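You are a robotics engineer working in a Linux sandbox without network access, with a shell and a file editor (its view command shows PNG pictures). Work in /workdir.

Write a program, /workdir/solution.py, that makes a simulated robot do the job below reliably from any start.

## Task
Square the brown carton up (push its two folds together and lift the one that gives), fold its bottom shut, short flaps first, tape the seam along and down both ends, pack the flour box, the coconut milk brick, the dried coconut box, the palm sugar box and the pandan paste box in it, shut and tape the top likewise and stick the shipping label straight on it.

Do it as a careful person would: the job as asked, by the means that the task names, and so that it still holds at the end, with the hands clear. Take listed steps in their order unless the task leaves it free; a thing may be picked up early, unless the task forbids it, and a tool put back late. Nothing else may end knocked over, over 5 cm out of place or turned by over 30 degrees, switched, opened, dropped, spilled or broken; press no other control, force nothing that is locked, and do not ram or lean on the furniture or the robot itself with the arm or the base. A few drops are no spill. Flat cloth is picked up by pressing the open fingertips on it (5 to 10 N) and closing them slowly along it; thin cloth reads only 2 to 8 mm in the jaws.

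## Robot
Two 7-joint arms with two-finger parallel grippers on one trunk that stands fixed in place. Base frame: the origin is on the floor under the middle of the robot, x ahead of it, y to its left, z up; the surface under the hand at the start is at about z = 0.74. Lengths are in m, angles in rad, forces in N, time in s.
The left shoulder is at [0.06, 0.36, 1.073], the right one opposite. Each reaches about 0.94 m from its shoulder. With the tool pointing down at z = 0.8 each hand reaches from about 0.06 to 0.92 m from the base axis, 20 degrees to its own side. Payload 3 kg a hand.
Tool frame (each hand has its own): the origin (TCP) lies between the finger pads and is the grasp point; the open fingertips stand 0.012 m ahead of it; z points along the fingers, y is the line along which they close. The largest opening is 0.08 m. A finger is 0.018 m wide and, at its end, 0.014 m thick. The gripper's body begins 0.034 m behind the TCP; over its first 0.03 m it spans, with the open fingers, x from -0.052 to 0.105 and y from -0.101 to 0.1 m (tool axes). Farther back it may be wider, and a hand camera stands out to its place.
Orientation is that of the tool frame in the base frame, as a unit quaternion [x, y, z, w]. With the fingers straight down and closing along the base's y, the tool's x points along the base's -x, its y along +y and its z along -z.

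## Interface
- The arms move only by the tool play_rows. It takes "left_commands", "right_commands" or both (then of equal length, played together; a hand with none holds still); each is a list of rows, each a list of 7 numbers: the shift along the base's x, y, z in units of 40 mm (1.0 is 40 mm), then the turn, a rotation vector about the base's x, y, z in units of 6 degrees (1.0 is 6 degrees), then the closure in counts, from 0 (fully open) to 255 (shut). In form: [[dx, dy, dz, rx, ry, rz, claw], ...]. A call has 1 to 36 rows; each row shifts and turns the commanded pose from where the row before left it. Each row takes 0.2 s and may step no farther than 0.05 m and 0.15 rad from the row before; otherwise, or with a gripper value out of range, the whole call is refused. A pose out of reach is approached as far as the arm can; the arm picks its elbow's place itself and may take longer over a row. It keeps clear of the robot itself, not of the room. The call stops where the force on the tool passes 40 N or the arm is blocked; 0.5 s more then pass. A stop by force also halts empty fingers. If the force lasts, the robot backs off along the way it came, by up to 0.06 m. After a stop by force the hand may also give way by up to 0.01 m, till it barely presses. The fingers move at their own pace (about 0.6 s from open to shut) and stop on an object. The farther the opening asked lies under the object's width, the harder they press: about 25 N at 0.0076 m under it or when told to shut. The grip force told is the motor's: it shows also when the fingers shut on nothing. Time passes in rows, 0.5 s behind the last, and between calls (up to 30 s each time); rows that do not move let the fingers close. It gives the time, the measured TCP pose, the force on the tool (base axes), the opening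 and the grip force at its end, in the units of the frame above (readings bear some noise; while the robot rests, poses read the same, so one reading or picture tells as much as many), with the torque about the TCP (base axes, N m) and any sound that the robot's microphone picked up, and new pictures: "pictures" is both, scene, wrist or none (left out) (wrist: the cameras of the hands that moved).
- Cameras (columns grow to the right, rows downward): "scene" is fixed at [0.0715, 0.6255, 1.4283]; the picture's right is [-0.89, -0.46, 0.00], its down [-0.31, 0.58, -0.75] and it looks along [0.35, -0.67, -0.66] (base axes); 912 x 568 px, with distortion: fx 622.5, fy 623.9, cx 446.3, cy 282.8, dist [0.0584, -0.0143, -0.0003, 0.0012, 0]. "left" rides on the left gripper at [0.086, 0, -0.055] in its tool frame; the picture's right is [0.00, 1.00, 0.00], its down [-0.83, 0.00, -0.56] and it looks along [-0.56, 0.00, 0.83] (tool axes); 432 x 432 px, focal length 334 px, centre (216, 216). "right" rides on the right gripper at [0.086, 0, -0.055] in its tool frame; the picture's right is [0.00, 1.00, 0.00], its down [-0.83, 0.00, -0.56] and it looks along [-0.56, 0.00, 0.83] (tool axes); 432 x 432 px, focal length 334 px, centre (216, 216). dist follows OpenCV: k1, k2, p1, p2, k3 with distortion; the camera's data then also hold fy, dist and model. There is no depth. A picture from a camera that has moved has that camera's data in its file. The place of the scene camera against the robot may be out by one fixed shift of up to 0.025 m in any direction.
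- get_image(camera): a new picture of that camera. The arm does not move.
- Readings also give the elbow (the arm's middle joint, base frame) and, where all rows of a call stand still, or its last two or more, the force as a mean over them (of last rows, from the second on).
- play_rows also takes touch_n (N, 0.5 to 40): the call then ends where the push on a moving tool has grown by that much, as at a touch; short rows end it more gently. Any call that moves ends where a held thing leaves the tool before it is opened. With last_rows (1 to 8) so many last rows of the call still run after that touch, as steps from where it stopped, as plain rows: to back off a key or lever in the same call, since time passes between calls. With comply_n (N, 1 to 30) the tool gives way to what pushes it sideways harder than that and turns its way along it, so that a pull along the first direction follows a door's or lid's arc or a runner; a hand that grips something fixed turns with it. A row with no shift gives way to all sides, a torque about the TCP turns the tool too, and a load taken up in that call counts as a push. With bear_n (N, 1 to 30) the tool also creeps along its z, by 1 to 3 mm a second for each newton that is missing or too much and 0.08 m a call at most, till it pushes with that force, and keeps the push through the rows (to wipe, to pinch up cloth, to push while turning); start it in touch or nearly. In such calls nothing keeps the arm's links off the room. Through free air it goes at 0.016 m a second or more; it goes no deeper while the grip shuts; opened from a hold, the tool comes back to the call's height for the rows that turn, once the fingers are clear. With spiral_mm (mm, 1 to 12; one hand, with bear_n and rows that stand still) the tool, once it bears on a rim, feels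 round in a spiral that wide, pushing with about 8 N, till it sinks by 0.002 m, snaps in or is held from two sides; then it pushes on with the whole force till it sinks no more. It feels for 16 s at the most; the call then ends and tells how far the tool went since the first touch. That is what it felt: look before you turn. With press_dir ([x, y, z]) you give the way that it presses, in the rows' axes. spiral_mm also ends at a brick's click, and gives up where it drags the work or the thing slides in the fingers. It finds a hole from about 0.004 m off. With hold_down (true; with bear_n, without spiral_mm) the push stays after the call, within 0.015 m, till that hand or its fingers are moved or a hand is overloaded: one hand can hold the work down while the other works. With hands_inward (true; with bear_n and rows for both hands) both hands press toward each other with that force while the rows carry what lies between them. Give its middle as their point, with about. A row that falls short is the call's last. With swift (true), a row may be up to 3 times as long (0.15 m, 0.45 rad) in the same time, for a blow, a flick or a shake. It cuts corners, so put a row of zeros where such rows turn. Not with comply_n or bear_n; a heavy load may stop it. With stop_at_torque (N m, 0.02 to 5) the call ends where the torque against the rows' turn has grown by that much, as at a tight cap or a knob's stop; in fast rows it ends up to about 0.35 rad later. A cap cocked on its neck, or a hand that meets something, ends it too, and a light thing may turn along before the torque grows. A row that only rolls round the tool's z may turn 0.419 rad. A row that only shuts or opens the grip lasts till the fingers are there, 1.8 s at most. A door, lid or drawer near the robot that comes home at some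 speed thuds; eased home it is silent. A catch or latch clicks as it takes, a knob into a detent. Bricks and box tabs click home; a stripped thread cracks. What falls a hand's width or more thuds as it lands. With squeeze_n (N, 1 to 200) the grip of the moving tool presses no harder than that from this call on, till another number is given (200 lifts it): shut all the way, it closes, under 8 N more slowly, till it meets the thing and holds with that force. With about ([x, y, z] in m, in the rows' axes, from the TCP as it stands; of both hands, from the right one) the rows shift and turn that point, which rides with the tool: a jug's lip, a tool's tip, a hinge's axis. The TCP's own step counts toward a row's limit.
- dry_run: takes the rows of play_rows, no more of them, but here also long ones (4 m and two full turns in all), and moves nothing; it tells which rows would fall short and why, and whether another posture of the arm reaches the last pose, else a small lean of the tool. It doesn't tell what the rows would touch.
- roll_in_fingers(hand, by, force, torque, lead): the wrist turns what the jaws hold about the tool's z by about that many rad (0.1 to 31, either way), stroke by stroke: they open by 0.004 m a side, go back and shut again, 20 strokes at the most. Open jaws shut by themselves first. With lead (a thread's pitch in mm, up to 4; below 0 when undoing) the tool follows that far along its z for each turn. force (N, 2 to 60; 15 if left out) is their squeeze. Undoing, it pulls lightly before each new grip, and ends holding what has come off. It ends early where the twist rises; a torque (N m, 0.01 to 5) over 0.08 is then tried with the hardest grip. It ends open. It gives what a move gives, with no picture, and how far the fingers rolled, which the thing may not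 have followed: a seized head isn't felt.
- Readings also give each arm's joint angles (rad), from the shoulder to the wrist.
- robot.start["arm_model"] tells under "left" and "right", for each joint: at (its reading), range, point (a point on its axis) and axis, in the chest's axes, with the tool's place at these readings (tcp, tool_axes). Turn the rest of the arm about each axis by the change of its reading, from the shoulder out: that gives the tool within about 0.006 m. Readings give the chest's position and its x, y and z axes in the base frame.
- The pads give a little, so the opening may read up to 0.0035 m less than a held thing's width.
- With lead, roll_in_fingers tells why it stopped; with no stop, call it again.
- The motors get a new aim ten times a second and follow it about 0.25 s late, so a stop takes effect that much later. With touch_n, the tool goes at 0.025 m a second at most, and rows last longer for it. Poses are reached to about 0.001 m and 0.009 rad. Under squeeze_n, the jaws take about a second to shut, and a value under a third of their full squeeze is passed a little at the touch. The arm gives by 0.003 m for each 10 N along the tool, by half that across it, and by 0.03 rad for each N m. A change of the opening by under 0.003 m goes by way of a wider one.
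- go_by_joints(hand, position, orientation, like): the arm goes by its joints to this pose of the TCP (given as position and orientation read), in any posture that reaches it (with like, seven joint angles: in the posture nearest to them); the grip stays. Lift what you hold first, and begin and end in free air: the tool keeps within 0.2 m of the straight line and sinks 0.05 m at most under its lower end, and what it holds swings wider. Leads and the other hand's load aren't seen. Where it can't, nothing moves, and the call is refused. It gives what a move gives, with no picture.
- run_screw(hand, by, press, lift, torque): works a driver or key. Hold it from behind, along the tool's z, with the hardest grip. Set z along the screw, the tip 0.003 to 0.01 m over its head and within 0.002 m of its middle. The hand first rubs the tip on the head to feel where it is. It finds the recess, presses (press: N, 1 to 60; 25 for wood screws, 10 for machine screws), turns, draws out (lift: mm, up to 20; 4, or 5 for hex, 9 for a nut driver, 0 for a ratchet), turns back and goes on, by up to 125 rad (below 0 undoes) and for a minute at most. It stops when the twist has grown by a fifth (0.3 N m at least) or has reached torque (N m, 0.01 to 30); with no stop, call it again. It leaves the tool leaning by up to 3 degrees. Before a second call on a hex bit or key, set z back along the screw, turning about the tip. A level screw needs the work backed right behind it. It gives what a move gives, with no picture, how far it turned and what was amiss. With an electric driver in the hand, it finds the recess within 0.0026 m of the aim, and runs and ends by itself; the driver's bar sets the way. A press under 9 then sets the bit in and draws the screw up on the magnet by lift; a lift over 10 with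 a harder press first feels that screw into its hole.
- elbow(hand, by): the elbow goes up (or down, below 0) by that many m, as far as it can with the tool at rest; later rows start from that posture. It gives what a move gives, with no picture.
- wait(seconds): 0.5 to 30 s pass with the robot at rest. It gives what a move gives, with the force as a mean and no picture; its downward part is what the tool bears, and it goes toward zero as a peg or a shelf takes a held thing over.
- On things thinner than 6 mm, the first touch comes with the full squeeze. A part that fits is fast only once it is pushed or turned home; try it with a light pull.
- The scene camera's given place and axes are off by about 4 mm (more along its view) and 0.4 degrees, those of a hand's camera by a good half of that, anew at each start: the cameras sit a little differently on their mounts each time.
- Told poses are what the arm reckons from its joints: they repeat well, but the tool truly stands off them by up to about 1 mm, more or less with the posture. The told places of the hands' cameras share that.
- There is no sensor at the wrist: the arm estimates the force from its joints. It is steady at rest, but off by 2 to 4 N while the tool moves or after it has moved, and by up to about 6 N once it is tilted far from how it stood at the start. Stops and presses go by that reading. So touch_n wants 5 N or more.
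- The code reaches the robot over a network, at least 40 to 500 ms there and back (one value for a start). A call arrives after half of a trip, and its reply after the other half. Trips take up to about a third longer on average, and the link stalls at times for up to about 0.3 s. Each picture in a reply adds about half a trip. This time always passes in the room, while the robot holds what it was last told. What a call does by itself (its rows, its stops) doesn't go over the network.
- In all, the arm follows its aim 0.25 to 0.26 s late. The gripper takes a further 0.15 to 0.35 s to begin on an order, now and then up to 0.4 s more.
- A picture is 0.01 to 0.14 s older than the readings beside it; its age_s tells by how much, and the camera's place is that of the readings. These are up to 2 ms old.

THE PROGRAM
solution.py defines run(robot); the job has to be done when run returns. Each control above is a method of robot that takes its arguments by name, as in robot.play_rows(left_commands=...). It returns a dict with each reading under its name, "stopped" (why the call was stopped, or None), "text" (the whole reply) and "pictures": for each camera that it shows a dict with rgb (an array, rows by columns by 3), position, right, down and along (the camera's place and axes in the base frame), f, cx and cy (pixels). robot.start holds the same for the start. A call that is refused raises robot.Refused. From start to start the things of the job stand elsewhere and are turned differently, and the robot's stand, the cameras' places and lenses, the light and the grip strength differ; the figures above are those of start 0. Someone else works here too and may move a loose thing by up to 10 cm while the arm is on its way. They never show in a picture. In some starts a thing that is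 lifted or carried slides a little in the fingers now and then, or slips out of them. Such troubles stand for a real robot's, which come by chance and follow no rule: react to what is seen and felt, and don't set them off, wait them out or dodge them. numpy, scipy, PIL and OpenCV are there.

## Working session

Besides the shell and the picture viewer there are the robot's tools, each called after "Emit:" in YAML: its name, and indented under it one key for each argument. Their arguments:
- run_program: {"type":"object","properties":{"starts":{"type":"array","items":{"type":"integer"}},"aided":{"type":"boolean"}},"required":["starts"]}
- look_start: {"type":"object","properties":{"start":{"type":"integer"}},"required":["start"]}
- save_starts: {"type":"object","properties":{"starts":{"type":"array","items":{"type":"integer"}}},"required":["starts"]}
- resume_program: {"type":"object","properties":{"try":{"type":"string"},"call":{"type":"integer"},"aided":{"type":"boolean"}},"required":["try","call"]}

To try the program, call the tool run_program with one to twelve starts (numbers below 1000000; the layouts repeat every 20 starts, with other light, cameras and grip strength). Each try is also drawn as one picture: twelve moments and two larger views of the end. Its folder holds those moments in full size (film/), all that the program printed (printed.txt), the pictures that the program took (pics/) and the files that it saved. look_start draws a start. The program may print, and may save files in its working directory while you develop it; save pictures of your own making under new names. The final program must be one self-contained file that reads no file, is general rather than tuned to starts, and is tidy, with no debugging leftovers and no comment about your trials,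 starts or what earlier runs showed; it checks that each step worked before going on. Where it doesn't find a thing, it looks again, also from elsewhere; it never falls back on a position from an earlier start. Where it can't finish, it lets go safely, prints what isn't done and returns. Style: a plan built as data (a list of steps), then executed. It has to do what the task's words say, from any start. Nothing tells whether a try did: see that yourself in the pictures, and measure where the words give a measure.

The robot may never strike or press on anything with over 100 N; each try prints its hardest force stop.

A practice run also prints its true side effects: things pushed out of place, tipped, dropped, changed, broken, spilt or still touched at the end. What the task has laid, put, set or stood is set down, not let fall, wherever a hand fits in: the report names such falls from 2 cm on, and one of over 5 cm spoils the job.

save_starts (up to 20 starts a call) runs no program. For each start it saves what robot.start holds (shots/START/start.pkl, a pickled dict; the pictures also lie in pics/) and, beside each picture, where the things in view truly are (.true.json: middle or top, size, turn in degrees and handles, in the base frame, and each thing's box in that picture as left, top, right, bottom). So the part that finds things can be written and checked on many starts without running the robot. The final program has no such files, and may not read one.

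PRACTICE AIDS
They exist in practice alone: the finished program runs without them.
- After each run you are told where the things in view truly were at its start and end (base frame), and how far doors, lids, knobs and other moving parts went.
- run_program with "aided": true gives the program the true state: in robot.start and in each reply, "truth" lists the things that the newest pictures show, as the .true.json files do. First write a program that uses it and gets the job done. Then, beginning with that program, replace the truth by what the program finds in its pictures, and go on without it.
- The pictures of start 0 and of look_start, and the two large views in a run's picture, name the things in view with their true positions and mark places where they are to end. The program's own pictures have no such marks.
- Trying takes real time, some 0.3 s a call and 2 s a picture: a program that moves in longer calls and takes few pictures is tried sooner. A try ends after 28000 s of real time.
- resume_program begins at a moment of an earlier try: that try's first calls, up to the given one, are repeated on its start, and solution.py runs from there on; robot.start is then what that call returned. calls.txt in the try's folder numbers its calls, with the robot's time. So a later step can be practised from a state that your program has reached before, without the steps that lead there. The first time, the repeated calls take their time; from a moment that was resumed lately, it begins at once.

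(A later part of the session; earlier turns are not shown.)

```bash
cd /workdir && c() { sed 's/; the comm.*//; s/  */ /g; s/np.float64//g; s/\(0\.[0-9][0-9][0-9]\)[0-9]*/\1/g; s/z [0-9]* up -*1.00//; s/TROUBLE.*//; s/STOPPED.*//' | tr '\n' ';' | cut -c1-$1; echo; }; echo 8; sed -n '/^1 push/,/TROUBLE/p' runs/068_start8/log.txt | c 700; echo 0; sed -n '/^1 push/,/risen/p' runs/068_start0/log.txt | c 600; echo 1;  sed -n '/^2 set/,/TROUBLE/p' runs/068_start1/log.txt | c 700; echo 2; sed -n '/^4 fold/,/^5 /p' runs/068_start2/log.txt | grep carton | c 500; grep -h taped runs/068_start*/log.txt | tr -s ' ' | cut -c1-90; ./lg5 068_start5 | head -3; ./lg5 068_start19 | head -3;  ./lg5 068_start9 | sed -n 4,4p
```

```text
8
1 push the folds together #6 t=8 real=13; carton 0.50 @ 583 -101 -90 err -0.2 -0.5 0.1 bW=178 lW=2 rW=2 (s6); [beside] #11 |L 583 34 755 F 0 -1 -2 w46 |R 584 -405 757 F -1 1 -1 w46;; [touch] #12 |L 584 38 755 F 1 -0 -2 w46 |R 583 -391 757 F 1 1 -1 w46; [given] #15 |L 585 46 754 F -2 16 -1 w46 |R 583 -382 768 F -1 -19 0 w46;;;

0
1 push the folds together #6 t=7 real=16; carton 0.50 @ 380 3 -93 err -1.3 -2.1 -0.3 bW=178 lW=2 rW=2 (s6); [beside] #11 |L 387 137 755 F -1 0 0 w46 |R 361 -301 756 F -0 0 0 w46;; [touch] #12 |L 387 139 755 F 0 1 -1 w46 |R 362 -290 756 F 1 -1 -0 w46; [given] #15 |L 388 146 755 F 2 24 -0 w46 |R 362 -280 768 F -0 -27 2 w46; [risen] #16 |L 386 101 764 F -0 5 -2 w46 |R 370 -157 899 F 2 -5 2 w46;

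1
2 set the carton square #21 t=71 real=77; [vee] #23 |L 389 19 754 F -0 2 2 w46 |R 462 -317 881 F 1 -2 1 w34; [112] #24 |L 378 70 764 F -0 -1 -0 w46 |R 433 -182 910 F 1 -1 1 w34; [133] #27 |L 409 63 1040 F 0 0 0 w46 |R 420 -121 876 F -1 -1 2 w34; shear 75 0.12 0.12 0.19 0.13 0.11 0.20 0.18 0.11 0.19; carton 0.20 @ 419 -111 -78 err 3.3 2.9 0.1 !! rW=89 (s8);;

2
 carton 0.23 @ 487 -98 -95  res 6 bW=96 lW=84 rW=84 (s12); carton 0.17 @ 475 -88 -91 err -3.1 4.3 1.2 !!  res 3 bW=93 lW=87 rW=87 lB=36 rB=40 (s14); carton 0.26 @ 476 -89 -91 err -1.1 0.7 0.6  res 2 rW=88 lB=66 rB=67 (s16);

 taped 72 81 78 | 76 71 72 72 72 71 74 76 79 86 89 | 67 65 60
 taped 66 94 86 | 73 69 67 68 71 73 76 79 85 89 91 | 71 78 74
 taped 64 67 68 | 42 45 51 52 57 62 64 69 76 83 87 | 44 68 66
 taped 64 67 68 | 42 45 51 52 57 62 64 69 76 83 87 | 44 68 66
 taped 66 70 68 | 60 66 66 61 49 51 56 64 74 81 86 | 70 67 62
 taped 77 76 73 | 58 62 65 60 52 50 51 58 66 77 84 | 70 68 65
 taped 72 26 -0 | 66 70 71 66 63 63 68 74 81 85 89 | 64 64 62
 taped 65 27 1 | 48 46 51 56 59 63 68 75 81 85 89 | 62 64 62
 taped 58 69 64 | 66 65 63 63 64 65 68 73 80 87 90 | 56 56 54
 taped 67 88 88 | 71 69 66 64 65 69 73 80 85 89 91 | 66 69 68
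 taped 68 72 68 | 51 61 65 59 64 64 70 74 80 83 89 | 67 67 66
 taped 68 72 68 | 51 61 65 59 64 64 70 74 80 83 89 | 67 67 66
 taped 60 82 79 | 68 66 65 65 65 69 71 76 83 86 89 | 59 69 70
 taped 81 81 81 | 74 79 80 75 68 68 71 76 81 86 87 | 77 75 73
 taped 79 88 86 | 65 61 57 56 61 65 72 79 84 89 92 | 67 65 64
 taped 52 38 0 | 60 59 59 56 56 53 54 58 65 71 75 | 68 67 61
 taped 41 28 -0 | 51 56 60 61 63 62 62 63 67 72 75 | 73 70 65
 taped 45 42 40 | 65 66 67 66 65 62 63 65 71 74 77 | 64 61 55
 taped 61 72 68 | 69 67 68 66 65 64 65 66 70 75 78 | 41 70 71
 taped 63 65 63 | 66 68 67 67 66 64 66 72 78 83 87 | 68 67 65
 taped 55 82 81 | 71 68 68 66 66 66 68 74 79 83 87 | 69 67 64
start5
  G 0.1 -0.3 -2.3 |-12,45 -7.6 s0 22.1RR |-12,45 -8.9 s0 22.2RRR /-112 0.5R /-110 0.9 /-110 7.7R /-50 7.3RR /0 10.6RR /60 11.1RRR /90 10.0RR /113 9.8R |6,-73 0.7 s0 21.9 |-14,-73 2.1 s0 21.9 |-57,-73 11.8 s0 22.2R |-57,-73 12.0 s0 22.6 /120 3.3 |-57,-54 3.9 s0 22.7 |-57,-47 4.2 s0 22.7 |-57,-41 5.5 s0 22.7S
  G 1.4 0.4 -1.5 |-12,45 -7.7 s0 22.1R |-12,45 -9.3 s0 22.6RR /-112 1.3 /-110 10.2R /-50 10.4RR /0 13.0RRR /60 10.2RR /90 10.6RR /113 9.9R |6,-73 2.6 s0 21.9 |-14,-73 2.3 s0 21.9 |-57,-73 10.7 s0 22.1RR |-57,-73 11.8 s0 22.1RR |-57,-54 3.1 s0 22.1 |-57,-47 3.8 s0 22.1 |-57,-41 5.2 s0 22.1S
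start19
  G 1.5 -0.0 -1.7 |-12,45 -5.9 s0 22.6R |-12,45 -6.5 s0 23.1RR /-112 0.0 /-110 5.3R /-110 7.9 /-50 7.4RR /0 10.9RRR /60 10.2RR /90 10.5RR /113 7.9R |6,-73 1.4 s0 21.9 |-14,-73 -0.4 s0 21.9 |-57,-73 7.2 s0 22.3R |-57,-73 7.6 s0 22.9 /120 0.9 |-57,-54 -1.6 s0 22.9 |-57,-47 1.5 s0 22.6 |-57,-41 3.8 s0 22.6S
  G 1.9 -0.3 -0.7 |-12,45 -6.3 s0 22.8R |-12,45 -5.3 s0 23.4RR /-112 0.9 /-110 12.1R /-110 10.5 /-110 8.9 /-50 11.4RR /0 10.6RRR /60 8.7RRR /90 10.3R /113 10.6R |6,-73 0.1 s0 21.9 |-14,-73 1.0 s0 21.9 |-57,-73 7.5 s0 22.3RR |-57,-73 9.1 s0 22.8RR |-57,-54 0.5 s0 22.6 |-57,-47 1.8 s0 22.3 |-57,-41 4.3 s0 22.3S
  G 3.0 0.1 -0.8 |-12,45 -9.2 s0 23.7RSRRSR /-112 0.2R /-110 1.1 /-110 7.1R /-110 7.2 /-110 9.1 /-50 9.1RR /0 20.2RR /60 14.6RRR /90 10.4R /113 1.0R |6,-73 1.4 s0 21.8 |-14,-73 2.9 s0 21.8 |-57,-73 7.9 s0 21.8RRSR |-57,-54 1.9 s0 21.8 |-57,-47 2.6 s0 21.8 |-57,-41 1.5 s0 21.8 |-57,-36 3.8 s0 21.8 |-57,-31 8.8 s0 21.8
```

```bash
cd /workdir && ls && wc -l src/*.py && cat mk.sh
```

```text
__pycache__
bak
bk.py
ce
ed.py
exp
geo.py
kin.py
layouts.pk
ld.py
lg
lg2
lg3
lg4
lg5
lgs
mk.sh
mk20
mksum.py
mock.py
mont.py
pics
pm.py
reach.py
rooms.py
runs
shots
solution.py
src
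st.py
start0
tb
tools.py
vt.py
vt1.py
vt2.py
vt3.py
vt4.py
  220 src/bench.py
  260 src/carton.py
   15 src/consts.py
  203 src/core.py
   94 src/dev.py
  117 src/label.py
  155 src/pack.py
   52 src/plan.py
  194 src/tape.py
  255 src/vision.py
 1565 total
#!/bin/bash
cd /workdir; (cat src/core.py src/dev.py $(cat src/PARTS); for x in "$@"; do if [ -f "$x" ]; then cat $x; else echo "$x"; fi; done) > solution.py
```

```bash
cd /workdir && cat src/core.py src/dev.py src/consts.py
```

```text
import contextlib
import itertools
import math

import cv2
import numpy as np
from scipy.spatial.transform import Rotation as Rot

cv2.setNumThreads(1)
A = np.array
UP = A([0., 0., 1.])
HANDS = ('left', 'right')
DOWN = A([[-1., 0., 0.], [0., 1., 0.], [0., 0., -1.]])
TIP = 0.012                                   # fingertips ahead of the TCP
CAM_AT = A([0.086, 0., -0.055])               # hand camera in the tool frame
CAM_AXES = np.column_stack([[0, 1, 0], [-0.828, 0, -0.5607], [-0.5607, 0, 0.828]])


class Trouble(Exception):
    """A step did not work out."""


class Slipped(Trouble):
    """A held thing left the fingers."""


def sd(deg):
    return np.sin(np.radians(deg))


def cd(deg):
    return np.cos(np.radians(deg))


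def unit(v):
    v = A(v, float)
    return v / np.linalg.norm(v)


def turn(axis, deg):
    return Rot.from_rotvec(unit(axis) * math.radians(deg)).as_matrix()


def heading(deg):
    return A([cd(deg), sd(deg), 0.])


def bearing(v):
    return math.degrees(math.atan2(v[1], v[0]))


def wrap(deg, period=360.):
    return (deg + period / 2) % period - period / 2


def angle_between(R0, R1):
    return math.degrees(Rot.from_matrix(R1 @ R0.T).magnitude())


def tool(z, camera):
    """Tool orientation with the fingers along z and the camera on the given side."""
    z = unit(z)
    x = unit(A(camera, float) - z * (A(camera, float) @ z))
    return np.column_stack([x, np.cross(z, x), z])


def view_pose(eye, target, right=(0, 1, 0)):
    """Tool pose that puts the hand's camera at eye, looking at target."""
    along = unit(A(target) - A(eye))
    r = unit(A(right, float) - along * (A(right, float) @ along))
    R = Rot.from_matrix(np.column_stack([r, np.cross(along, r), along]) @ CAM_AXES.T).as_matrix()
    return A(eye) - R @ CAM_AT, R


def claw(opening):
    return int(round(np.clip(255 * (1 - opening / 0.08), 0, 255)))


class Arms:
    """Moves to absolute poses on top of play_rows; keeps the commanded pose of each hand."""

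    def __init__(self, robot):
        self.robot = robot
        self.last = robot.start
        self.sounds = ''
        self.p, self.R, self.c = {}, {}, {}
        for h in HANDS:
            self.sync(h)
            self.c[h] = 255 if self.last[h + '_finger_force'] > 3 else claw(self.width(h))

    def call(self, control, **arguments):
        watchdog()
        reply = getattr(self.robot, control)(**arguments)
        self.last = {**self.last, **reply}
        self.sounds += ' '.join(line for line in reply['text'].split('\n') if line.startswith('heard'))
        return reply

    def pos(self, h):
        return A(self.last[h + '_position'], float)

    def rot(self, h):
        return Rot.from_quat(self.last[h + '_orientation']).as_matrix()

    def force(self, h):
        return A(self.last[h + '_ft_force'], float)

    def width(self, h):
        return self.last[h + '_gripper_width']

    def joints(self, h):
        return A(self.last[h + '_joint angles'], float)

    def sync(self, h):
        self.p[h], self.R[h] = self.pos(h), self.rot(h)

    def _interpolate(self, paths, step, spin):
        """Poses and closures row by row; a waypoint is (position, orientation[, closure]), None for no change."""
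        now = {h: (self.p[h], self.R[h], self.c[h]) for h in paths}
        rows = []
        for k in range(max(map(len, paths.values()))):
            legs, n = {}, 1
            for h, path in paths.items():
                p0, R0, c0 = now[h]
                w = path[min(k, len(path) - 1)]
                p = p0 if w[0] is None else A(w[0], float)
                R = R0 if w[1] is None else w[1]
                c = w[2] if len(w) > 2 else c0
                rv = Rot.from_matrix(R @ R0.T).as_rotvec()
                n = max(n, math.ceil(np.linalg.norm(p - p0) / step - 1e-6), math.ceil(np.linalg.norm(rv) / spin - 1e-6))
                legs[h], now[h] = (p0, p - p0, R0, rv, c), (p, R, c)
            for i in range(1, n + 1):
                rows.append({h: (p0 + d * i / n, Rot.from_rotvec(rv * i / n).as_matrix() @ R0, c)
                             for h, (p0, d, R0, rv, c) in legs.items()})
        return rows

    def _commands(self, rows):
        out = {}
        for h in rows[0]:
            p0, R0, out[h + '_commands'] = self.p[h], self.R[h], []
            for row in rows:
                p, R, c = row[h]
                rv = Rot.from_matrix(R @ R0.T).as_rotvec()
                out[h + '_commands'].append([*map(float, (p - p0) / 0.04), *map(float, np.degrees(rv) / 6), int(c)])
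                p0, R0 = p, R
        return out

    def path(self, left=None, right=None, step=0.04, spin=0.12, hold=0, pictures=None, roughly=False, **options):
        """Follows the waypoints. True if a touch that was asked for ended the move; any other stop is trouble."""
        paths = {h: v for h, v in (('left', left), ('right', right)) if v is not None}
        rows = self._interpolate(paths, step, spin)
        rows += rows[-1:] * hold
        for first in range(0, len(rows), 36):
            chunk = rows[first:first + 36]
            final = first + 36 >= len(rows)
            extra = {'pictures': pictures} if pictures and final else {}
            reply = self.call('play_rows', **self._commands(chunk), **extra, **options)
            why = reply['stopped']
            for h in paths:
                self.p[h], self.R[h], self.c[h] = chunk[-1][h]
            if why:
                note('STOPPED', why)
                touched, slipped = 'as was asked' in why, 'left the tool' in why
                for h in paths if touched or slipped else HANDS:
                    self.sync(h)
                if touched:
                    return True
                raise (Slipped if slipped else Trouble)(why)
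            for h in paths:
                if f'{h} hand out of reach' in reply['text']:
                    note('SHORT', [l[:160] for l in reply['text'].split('\n') if 'short' in l])
                    missed = np.linalg.norm(self.pos(h) - self.p[h]) > 0.009 or angle_between(self.rot(h), self.R[h]) > 1.6
                    self.sync(h)
                    if missed and roughly:
                        return False
                    if missed:
                        raise Trouble(f'the {h} hand cannot get there')
        return False

    def go(self, h, p=None, R=None, c=None, **kw):
        return self.path(**{h: [(p, R) if c is None else (p, R, c)]}, **kw)

    def by(self, h, d, **kw):
        return self.go(h, self.p[h] + A(d), **kw)

    def grip(self, h, c, **kw):
        return self.go(h, None, None, c, **kw)

    def jump(self, h, p, R, like):
        """Goes by the joints, to the posture nearest to the given one."""
        self.call('go_by_joints', hand=h, position=[*map(float, p)], orientation=[*map(float, Rot.from_matrix(R).as_quat())], like=list(like))
        self.sync(h)

    def reaches(self, **paths):
        return 'fall short' not in self.call('dry_run', **self._commands(self._interpolate(paths, 4, 4)))['text']

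    def raise_elbow(self, h):
        self.call('elbow', hand=h, by=0.2)

    def wait(self, seconds):
        self.call('wait', seconds=seconds)

    def picture(self, camera):
        return self.call('get_image', camera=camera)['pictures'][camera]
import time, pickle, os, re, traceback, io
_log = open('log.txt', 'w')
def note(*a):
    print(*a, file=_log); _log.flush()
f3 = lambda v, n=0: " ".join(f"{x:.{n}f}" for x in v)
_t0 = time.time(); _calls = [0]; LIMIT = [1500, 3000]; LAST = 99; STATE = None; STEP = [0]; _snaps = [0]; _heard = ['']; KNOWN = {}; TRUST = 1
def watchdog():
    _calls[0] += 1
    if _calls[0] > LIMIT[0] or time.time() - _t0 > LIMIT[1]:
        note('WATCHDOG', _calls, time.time() - _t0); os._exit(3)
def show(b, tag='', hands=HANDS):
    o = f"  [{tag}] #{_calls[0]}"
    for h in hands:
        lo, hi = A([-2.862,-1.728,-2.862,.105,-2.862,-.576,-3.648]), A([2.862,1.728,2.862,3.037,2.862,3.124,2.077]); q = b.joints(h); m = np.minimum(q - lo, hi - q)
        o += f" |{h[0].upper()} {f3(b.pos(h)*1000)} F {f3(b.force(h),0)} w{b.width(h)*1000:.0f}" + (f" j{m.argmin()+1}:{m.min():.2f}" if m.min() < .15 else '')
    if b.sounds != _heard[0]: o += ' ' + ' '.join(re.findall(r'snap|rip|thud|click|crack', b.sounds[len(_heard[0]):] if b.sounds.startswith(_heard[0]) else b.sounds))
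    _heard[0] = b.sounds
    note(o)
def T(b, name):
    l = [t for t in b.last.get('truth', []) if t['name'] == name]
    return l[0] if l else None
def true_carton(b):
    side = {'front': (0, 0.0868), 'back': (0, -0.0868), 'left': (-0.1218, 0), 'right': (0.1218, 0)}
    X, Y, o = [], [], ''
    for t in sorted(b.last.get('truth', []), key=lambda t: t['name'][::-1]):
        w = t['name'].split()
        if w[:2] != ['brown', 'carton'] or w[-1] == 'inside': continue
        if len(w) == 2: X.append([*side['front'], 0]); Y.append(t['centre']); continue
        if w[2] not in side: continue
        if w[3] == 'wall': X.append([*side[w[2]], 0]); Y.append(t['centre'])
        else:
            X.append([*side[w[2]], (0.051 if w[2] in ('front', 'back') else 0.047) * (1 if w[3] == 'top' else -1)]); Y.append(t['pivot'])
        if 'now' in t and abs(t['now']) > 1.5 and abs(t['now'] - 90) > 1.5 or w[3] == 'wall' and w[2] == 'right': o += f" {w[2][0]}{w[3][0].upper()}={t.get('now', 0):.0f}"
    X, Y = A(X), A(Y)
    if b.roll == 0 and b.shear < 90:
        t = T(b, 'brown carton')
        return (A([*t['centre'][:2], TABLE, t['yaw']]) if t else None), o
    if len(X) < 3 or np.linalg.matrix_rank(X - X.mean(0), 0.02) < 2: return None, o
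    R = Rot.align_vectors(Y - Y.mean(0), X - X.mean(0))[0].as_matrix(); c = Y.mean(0) - R @ X.mean(0); res = np.abs(X@R.T+c-Y).max()
    return (A([*c[:2], TABLE, wrap(bearing(R[:,0]) + 90, 180) - 90]) if res < .006 else None), f"z {c[2]*1000-740:.0f} up {R[2,2]:.2f} res {res*1000:.0f}{o}"
def vouch(b, name, place, score, tol):
    o, true = '', None
    if name == 'carton': true, o = true_carton(b)
    else:
        t = T(b, {'gun': 'red tape gun', 'label': 'shipping label'}.get(name, name))
        if t:
            true = A([*(t['handles'][0] if name == 'gun' else t['centre'])[:2], place[2], t['yaw'] + 90 * (name == 'label')]); o = f"z {t['centre'][2]*1000-740:.0f}"
    line = f"   {name[:9]} {score:.2f} @ {f3(place[:2]*1000)} {place[3]:.0f}"
    if true is not None:
        e = place - true; e[3] = wrap(e[3], 180 if name in BOXES else 360); bad = np.linalg.norm(e[:2]) > tol or abs(e[3]) > tol * 600
        line += f" err {f3(e[:2]*1000,1)} {e[3]:.1f}" + (' !!' if bad else '')
        if bad and TRUST == 0: place = true
    note(line, o, f'(s{_snaps[0]})')
    return place
def vouch_gun(b, grip, grasp):
    t = T(b, 'red tape gun')
    if t: note('   gun in hand', f3((A(t['handles'][0]) - b.pos('right')) @ b.rot('right') @ grasp.T * 1000 + grip * 1000, 1), f3((A(t['centre']) - b.pos('right')) @ b.rot('right') @ grasp.T * 1000 + grip * 1000, 1))
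def state(b):
    return {k: v for k, v in vars(b).items() if k not in ('robot', 'last', 'sounds', 'latest')}
def snap(b, h, view):
    _snaps[0] += 1; p = dict(b.last['pictures'][h]); p['rgb'] = cv2.imencode('.png', np.ascontiguousarray(p['rgb']))[1]
    pickle.dump(dict(p, truth=b.last.get('truth'), state=state(b), step=STEP[0], hands={k: (b.pos(k), b.rot(k), b.width(k)) for k in HANDS}), open(f's{_snaps[0]:03d}_{STEP[0]:02d}{h[0]}.pkl', 'wb'))
def spy(b, target, u, far):
    keep = b.p['right'], b.R['right']
    b.go('right', *view_pose(target + u * 0.2 + UP * 0.13 - far * 0.06, target, -far), 0, roughly=True); b.view('right')
    note('   label', T(b, 'shipping label')); b.go('right', *keep)
def begin(b, number, title):
    STEP[0] = number; note(f"{number} {title} #{_calls[0]} t={b.last['clock']:.0f} real={time.time()-_t0:.0f}")
    pickle.dump((number, _calls[0], state(b)), open(f'state{number:02d}.pk', 'wb'))
def restore(b):
    if STATE is None: return 0
    number, _calls[0], s = pickle.loads(STATE); vars(b).update(s)
    return number
def failed(b, trouble):
    note('TROUBLE', [f'{f.name}:{f.lineno}' for f in traceback.extract_tb(trouble.__traceback__)[1:]], str(trouble)[:200]); show(b, 'trouble')
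def fl(b):
    o = ''
    for t in sorted(b.last.get('truth', []), key=lambda t: t['name']):
        w = t['name'].split()
        if w[:2] == ['brown', 'carton'] and 'now' in t and (w[3] == ('top' if b.roll > 0 else 'bottom') or w[2:4] == ['right', 'wall']): o += f" {w[2][0]}{w[3][0].upper()}={t['now']:.1f}"
    c, _ = true_carton(b); note('        ', f3(c[:2] * 1000) + f' {c[3]:.1f}' if c is not None else '', _.split(' res')[0], o)
def load(b, run, step):
    vars(b).update(pickle.load(open(f'/workdir/runs/{run}/state{step:02d}.pk', 'rb'))[2])
    for h in HANDS: b.sync(h); b.c[h] = 255 if b.last[h + '_finger_force'] > 3 else claw(b.width(h))
def dry(b, left=None, right=None):
    paths = {h: v for h, v in (('left', left), ('right', right)) if v is not None}
    rows = b._interpolate(paths, 9, 9)
    try: return b.call('dry_run', **b._commands(rows))['text']
    except b.robot.Refused as e: return 'REFUSED ' + str(e)
def brief(text):
    out = ''
    for h, rows, why, by in re.findall(r'(left|right) hand would fall short: row ([\d, ]+) \(row \d+: ([^;]*); short by ([\d.]+) m', text):
        out += f" {h[0].upper()}{rows.replace(' ', '')}:{'meet' if 'meet' in why else why[:8]}{float(by)*1000:.0f}"
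    return out or (' ok' if 'REFUSED' not in text else text[:100])


TABLE = 0.74
LENGTH, WIDTH, BOARD = 0.24, 0.17, 0.0035     # carton: hinge to hinge, and its board
FLAP, TAPE = 0.086, 0.048
RIM = 0.051                                   # hinges of the long flaps from the carton's middle
SHORT_RIM = 0.047                             # hinges of the short flaps
STAND = {0: 0.0883, -90: 0.136, 90: 0.0535}   # its middle over the table: on its side, bottom up, top up
BOXES = {'flour box': (0.12, 0.055, 0.04), 'coconut milk brick': (0.08, 0.05, 0.036), 'dried coconut box': (0.10, 0.055, 0.038),
         'palm sugar box': (0.07, 0.052, 0.034), 'pandan paste box': (0.085, 0.034, 0.034)}
LABEL, FEEDER = (0.114, 0.076), (0.118, 0.12, 0.075)
FEEDER_BEHIND = 0.0255                        # the feeder's middle from the label's
GUN_LEVEL = 0.029                             # the gun's middle plane over the table
ROLL, ROLLER = A([0.129, 0.025, 0.]), A([0.235, -0.034, 0.])   # from the handle's middle: x to the head, z up as it lies
ROLL_RADIUS, ROLLER_RADIUS = 0.055, 0.012
```

```bash
cd /workdir && cat src/bench.py src/plan.py
```

```text
SIDES = (('left', -1), ('right', 1))
PARKED = {'left': A([0.40, 0.33, 1.08]), 'right': A([0.42, -0.42, 1.08])}
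SHOULDER = {'left': A([0.06, 0.36, 1.073]), 'right': A([0.06, -0.36, 1.073])}
EASY_POSTURE = (0, -0.4, 0, 2.5, 0, 1.0, 0)
HANDY = A([0.48, -0.10])                      # where both arms work on the carton with most ease
LEAST_SCORE = {'carton': 0.15, 'gun': 0.9, 'label': 0.8, 'pusher': 0.55, **dict.fromkeys(BOXES, 0.62)}
LEAFLET_SLOPE = 63


def require(condition, complaint):
    if not condition:
        raise Trouble(complaint)


def hand_hull(pose, opening):
    """Points on the outside of a hand at this pose."""
    points = [(x, y * (opening / 2 + out), z) for x in (-0.009, 0.009) for y in (-1, 1) for out, z in ((0, TIP), (0.014, TIP), (0.026, -0.025))]
    points += [(x * (0.032 if abs(y) < 0.06 else 0.02), y, z) for x in (-1, 1) for y in np.linspace(-0.102, 0.102, 9) for z in (-0.037, -0.11)]
    points += [(-0.052, y, z) for y in (-0.018, 0.018) for z in (-0.05, -0.088)]
    points += [(x, y, z) for x in (0.08, 0.11) for y in (-0.013, 0.013) for z in (-0.055, -0.085)]
    points += ring((0, 0, -0.15), 0.05, 8) + ring((0, 0, -0.21), 0.06, 8)
    return pose[0] + A(points) @ pose[1].T


def wrist_hull(h, pose):
    """Points on the underside of the wrist's housing, which lies toward the shoulder and stands out to the arm's right."""
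    p, z, points = pose[0], pose[1][:, 2], []
    for swivel in (-20, 0, 20):
        inward = turn(z, swivel) @ tool(z, SHOULDER[h] - p)[:, 0]
        points += [p - z * 0.207 + inward * 0.088 + np.cross(inward, z) * aside + (z * cd(a) + inward * sd(a)) * 0.056
                   for aside in (-0.05, 0, 0.045, 0.09, 0.13) for a in (-45, 0, 45)]
    return A(points)


def distance(points, place, middle, length, width, height):
    """How far each set of points keeps from a block that stands at place; below zero inside it."""
    beyond = np.abs((points - place[:3]) @ turn(UP, place[3]) - [*middle, 0]) - [length / 2, width / 2, height]
    return (np.linalg.norm(np.maximum(beyond, 0), axis=-1) + np.minimum(beyond.max(-1), 0)).min(-1)


def wrist_yaw(R):
    """How far a hand is turned about the vertical, counted through the middle of the wrist's range."""
    x, y, z, w = Rot.from_matrix(R @ DOWN.T).as_quat()
    return wrap(2 * math.degrees(math.atan2(z, w)) - 35) + 35


class Bench(Arms):
    """What is known of the things on the table, how to look at them and how to get about between them."""

    def __init__(self, robot):
        super().__init__(robot)
        self.offsets = {h: [] for h in HANDS}
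        self.places, self.sizes = {}, dict(BOXES)     # a place is (x, y, z, yaw)
        self.front, self.back = 0.25, 0.67            # the table's edge and the leaflet's foot, until they are seen
        self.roll, self.rolled_from, self.shear, self.flaps = 0, 0, 2, [[0, 0], [0, 0]]
        self.packed, self.held, self.holder, self.troubled = [], None, None, False
        self.latest = None, None                      # when the carton was last measured, and the views of it

    def carton(self):
        """Its middle, the direction along it to the right and the direction across it, away from the robot."""
        x, y, _, yaw = self.places['carton']
        return A([x, y, TABLE + STAND[self.roll]]), heading(yaw), heading(yaw + 90)

    def carton_top(self):
        if self.roll == 0:
            return TABLE + 2 * BOARD + WIDTH * sd(self.shear)
        return TABLE + STAND[self.roll] + RIM + BOARD + FLAP * cd(self.flaps[self.roll > 0][1])

    def blocks(self, without=()):
        """The things in the way as (place, middle, length, width, height)."""
        parts = {'label': [((FEEDER_BEHIND, 0), *FEEDER), ((0, 0), *LABEL, FEEDER[2])],
                 'gun': [((0, 0), 0.13, 0.024, 0.042), (ROLL[:2], 0.105, 0.105, 0.058), ((0.21, -0.005), 0.08, 0.085, 0.058)],
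                 'pusher': [((0, 0), 0.068, 0.058, 0.047), ((0, 0), 0.028, 0.028, 0.082)],
                 'carton': [((0, 0), LENGTH + 2 * BOARD, WIDTH + 2 * BOARD, self.carton_top() - TABLE)],
                 **{name: [((0, 0), *size)] for name, size in self.sizes.items() if name not in self.packed}}
        return [(self.places[name], *part) for name in parts if name in self.places and name not in without for part in parts[name]]

    def room(self, points, blocks):
        """The least distance of each set of points from the blocks and the leaflet."""
        room = ((self.back - points[..., 0]) * sd(LEAFLET_SLOPE) + (points[..., 2] - TABLE) * cd(LEAFLET_SLOPE)).min(-1)
        for block in blocks:
            room = np.minimum(room, distance(points, *block))
        return room

    def room_by_carton(self, points, spots, yaw):
        """The same for the carton alone, as it would stand at each of these spots."""
        size = LENGTH + 2 * BOARD, WIDTH + 2 * BOARD, self.carton_top() - TABLE
        return A([distance(points, A([*spot[:2], TABLE, yaw]), (0, 0), *size) for spot in spots])

    def route(self, h, p, R, closure=None):
        """Waypoints to a pose through the free air over the carton and short of the shelf."""
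        height = self.carton_top() + (0.08 if self.held else 0.055)

        def climb(q, R):
            x = min(q[0], self.back - 0.07 + min(-0.05, 0.25 * R[0, 2]))
            return [A([q[0], q[1], max(q[2], 0.91)]), A([x, q[1], max(q[2], 0.98)]), A([x, q[1], max(q[2], height, 0.98)])]

        closure = self.c[h] if closure is None else closure
        if np.linalg.norm(p - self.p[h]) < 0.06 and angle_between(R, self.R[h]) < 45:
            return [(p, R, closure)] * 4
        up, down = climb(self.p[h], self.R[h]), climb(p, R)[::-1]
        midway = turn(UP, (wrist_yaw(self.R[h]) + wrist_yaw(R)) / 2) @ DOWN
        return [*((q, None) for q in up), ((up[-1] + down[0]) / 2, midway, closure), *((q, R) for q in down), (p, R)]

    def travel(self, closure=None, roughly=False, **poses):
        self.path(**{h: self.route(h, *pose, closure) for h, pose in poses.items()}, step=0.048, spin=0.145, hold=1, roughly=roughly)

    def ease(self):
        """Untwists an arm whose joints have wandered toward their ends."""
        for h in HANDS:
            if not self.held and (np.abs(self.joints(h)[[0, 2, 4]]) > [1.7, 1.3, 1.6]).any():
                self.travel(0, True, **{h: (PARKED[h], DOWN)})
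                self.jump(h, PARKED[h], DOWN, EASY_POSTURE)
                note('   eased', h)  #dev

    def view(self, h):
        view = View(self.picture(h), self.offsets[h], self.width(h) > 0.079)
        snap(self, h, view)  #dev
        return view

    def look(self, **poses):
        self.travel(0, True, **poses)
        return [self.view(h) for h in poses]

    def shape(self, name):
        if name in BOXES:
            return box_shape(name, self.sizes[name])
        return carton_shape(self.roll, self.shear, self.flaps) if name == 'carton' else gun_shape() if name == 'gun' else label_shape()

    def overview(self, left, right):
        """Both cameras over the table, each given as (eye, x of the spot that it looks at)."""
        return self.look(**{h: view_pose(eye, [x, eye[1], TABLE]) for h, (eye, x) in (('left', left), ('right', right))})

    def search(self, names, aside=0., views=()):
        """Looks over the whole table for these things; aside moves the viewpoints."""
        x = self.front + 0.16
        views = [*views, *self.overview(([x + 0.02, 0.12 + aside, 1.15], x + 0.2), ([x - 0.02, -0.45 + aside, 1.18], x + 0.1))]
        if len(views) < 4:
            views += self.overview(([x - 0.1, 0.22 + aside, 1.22], x + 0.06), ([x - 0.08, -0.16 + aside, 1.25], x + 0.1))
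        for name in names:
            swing = 90 if name in BOXES else 70
            found = [fit([view], self.shape(name), [x + 0.07, view.eye[1], TABLE, 0], 0.26, swing, 0.009) for view in views]
            self.places[name], score = max(found, key=lambda f: f[1])
            self.places[name] = vouch(self, name, self.places[name], score, 0.02)  #dev

    def survey(self):
        """Finds the table's edge, the flat carton and everything that is needed."""
        for aside in (0, 0.06, -0.06):
            poses = {'left': view_pose([0.33, 0.20 + aside, 1.22], [0.52, 0.18 + aside, TABLE]),
                     'right': view_pose([0.33, -0.14 + aside, 1.25], [0.50, -0.12 + aside, TABLE])}
            self.path(**{h: [(*pose, 0)] for h, pose in poses.items()}, hold=2, roughly=True)
            views = [self.view(h) for h in HANDS]
            self.places['carton'], score = fit(views, self.shape('carton'), [0.48, -0.03, TABLE, -90], 0.17, 30, 0.008)
            self.places['carton'] = vouch(self, 'carton', self.places['carton'], score, 0.02)  #dev
            if score > LEAST_SCORE['carton']:
                break
        require(score > LEAST_SCORE['carton'], 'the carton is not to be seen')
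        x, y = self.places['carton'][:2]
        self.front = table_edge(views[:1], (x - 0.26, x - 0.08), (y + 0.16, 0.45), -1)
        self.back = table_edge(views[1:], (self.front + 0.39, self.front + 0.47), (-0.22, -0.02), 1)
        note('front', round(self.front, 3), 'back', round(self.back, 3))  #dev
        place, score = fit(views[:1], pusher_shape(), [x, y + 0.4, TABLE, -90], 0.2, 20, 0.007)
        vouch(self, 'wooden pusher', place, score, 0.01)  #dev
        if score > LEAST_SCORE['pusher']:
            self.places['pusher'] = place
        self.search([*BOXES, 'gun', 'label'], views=views)

    def find(self, name, close_view):
        """Looks at a thing from close by, following it until it is where the last look had it."""
        for attempt in range(6):
            expected = self.places[name]
            h, pose = close_view(expected)
            views = self.look(**{h: pose})
            place, score = fit(views, self.shape(name), expected, 0.12, 90 if name in BOXES else 45, 0.006)
            if name in BOXES and score < 0.9:
                place, score = self.match_tipped(name, views, place, score)
            place = vouch(self, name, place, score, 0.005)  #dev
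            if score < LEAST_SCORE[name]:
                self.search([name], (0, 0.07, -0.07)[attempt % 3])
                continue
            self.places[name] = place
            if np.linalg.norm(place[:2] - expected[:2]) < 0.025 and abs(wrap(place[3] - expected[3], 180)) < 25:
                return place
        raise Trouble(f'the {name} is not to be seen')

    def match_tipped(self, name, views, place, score):
        """The best match of a box that may have come to lie on another face."""
        length, width, height = BOXES[name]
        best = score + 0.1
        for size in {(length, width, height), (length, height, width), (width, height, length)} - {self.sizes[name]}:
            other, other_score = fit(views, box_shape(name, size), self.places[name], 0.12, 90, 0.006)
            note('      tipped?', size, round(other_score, 2))  #dev
            if other_score > best:
                place, score, best, self.sizes[name] = other, other_score, other_score, size
        return place, score

    def match_carton(self, views):
        shape, expected = self.shape('carton'), self.places['carton']
        place, score = max(fit(views, shape, expected, 0.02, 6, 0.004), fit(views, shape, expected, 0.11, 25, 0.008), key=lambda f: f[1])
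        place = vouch(self, 'carton', place, score, 0.003)  #dev
        require(score > LEAST_SCORE['carton'], 'the carton is not to be seen')
        self.places['carton'] = place
        return np.linalg.norm(place[:2] - expected[:2])

    def measure_carton(self, rolls=()):
        """Both hands look at the carton from over its ends; rolls: the faces that it may stand on, where that is in doubt."""
        if self.latest[0] == self.last['clock']:
            return self.latest[1]
        for _ in range(3):
            c, u, _ = self.carton()
            over = A([*c[:2], min(self.carton_top() + 0.245, 1.14)])
            views = self.look(**{h: (over + s * u * 0.135, tool(-UP, s * u)) for h, s in SIDES})
            if rolls:
                self.roll = max(rolls, key=lambda roll: fit(views, carton_shape(roll, 90, self.flaps), self.places['carton'], 0.11, 25, 0.008)[1])
            if self.match_carton(views) < 0.04:
                break
        self.latest = self.last['clock'], views
        return views


PLAN = [
    ('find everything', 'survey', ()),
    ('push the folds together', 'push_folds_together', ()),
    ('set the carton square', 'set_square', ()),
    ('turn it bottom up', 'move_carton', (-90, -90, ONTO_TOP, BOTTOM_UP, 0.40)),
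    ('fold the short bottom flaps', 'fold_short_flaps', (30,)),
    ('fold the long bottom flaps', 'fold_long_flaps', ()),
    ('swing it round for the gun', 'swing_for_gun', (BOTTOM_UP, 0.41)),
    ('tape the bottom', 'tape', ()),
    ('swing it back', 'move_carton', (-90, -90, BOTTOM_UP, ONTO_SIDE, 0.40)),
    ('turn it on its side', 'move_carton', (-90, 0, ONTO_SIDE, ONTO_BOTTOM, 0.40)),
    ('turn it top up', 'move_carton', (-90, 90, ONTO_BOTTOM, TOP_UP, 0.44)),
    ('set it clear of the boxes', 'make_room', ('flour box',)),
    ('pack the flour box', 'pack', ('flour box', 7, -1, None)),
    ('pack the coconut milk brick', 'pack', ('coconut milk brick', 8, 1, None)),
    ('pack the dried coconut box', 'pack', ('dried coconut box', 8, 0, None)),
    ('pack the palm sugar box', 'pack', ('palm sugar box', 8, 1, 'coconut milk brick')),
    ('pack the pandan paste box', 'pack', ('pandan paste box', 4, 0, 'dried coconut box')),
    ('set it within easy reach', 'move_carton', (-90, 90, TOP_UP, TOP_UP, 0.44)),
    ('fold the short top flaps', 'fold_short_flaps', (26,)),
    ('fold the long top flaps', 'fold_long_flaps', ()),
    ('swing it round for the gun', 'swing_for_gun', (TOP_UP, 0.43)),
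    ('tape the top', 'tape', ()),
    ('stick the label on', 'stick_label', ()),
    ('take the hands away', 'park', ()),
]
ATTEMPTS = 4


def run(robot):
    worker = Labeller(robot)
    first = restore(worker)  #dev
    for number, (title, skill, arguments) in enumerate(PLAN):
        if number < first or number > LAST: continue  #dev
        begin(worker, number, title)  #dev
        for attempt in range(ATTEMPTS):
            worker.troubled = attempt > 0
            try:
                worker.ease()
                getattr(worker, skill)(*arguments)
                break
            except (Trouble, robot.Refused) as trouble:
                failed(worker, trouble)  #dev
                print(f'{title}: {trouble}'.split(';')[0])
                worker.recover(isinstance(trouble, Slipped))
        else:
            return  #dev
            print('Not done: ' + '; '.join(step[0] for step in PLAN[number:]))
            return
    begin(worker, 99, 'end')  #dev
```

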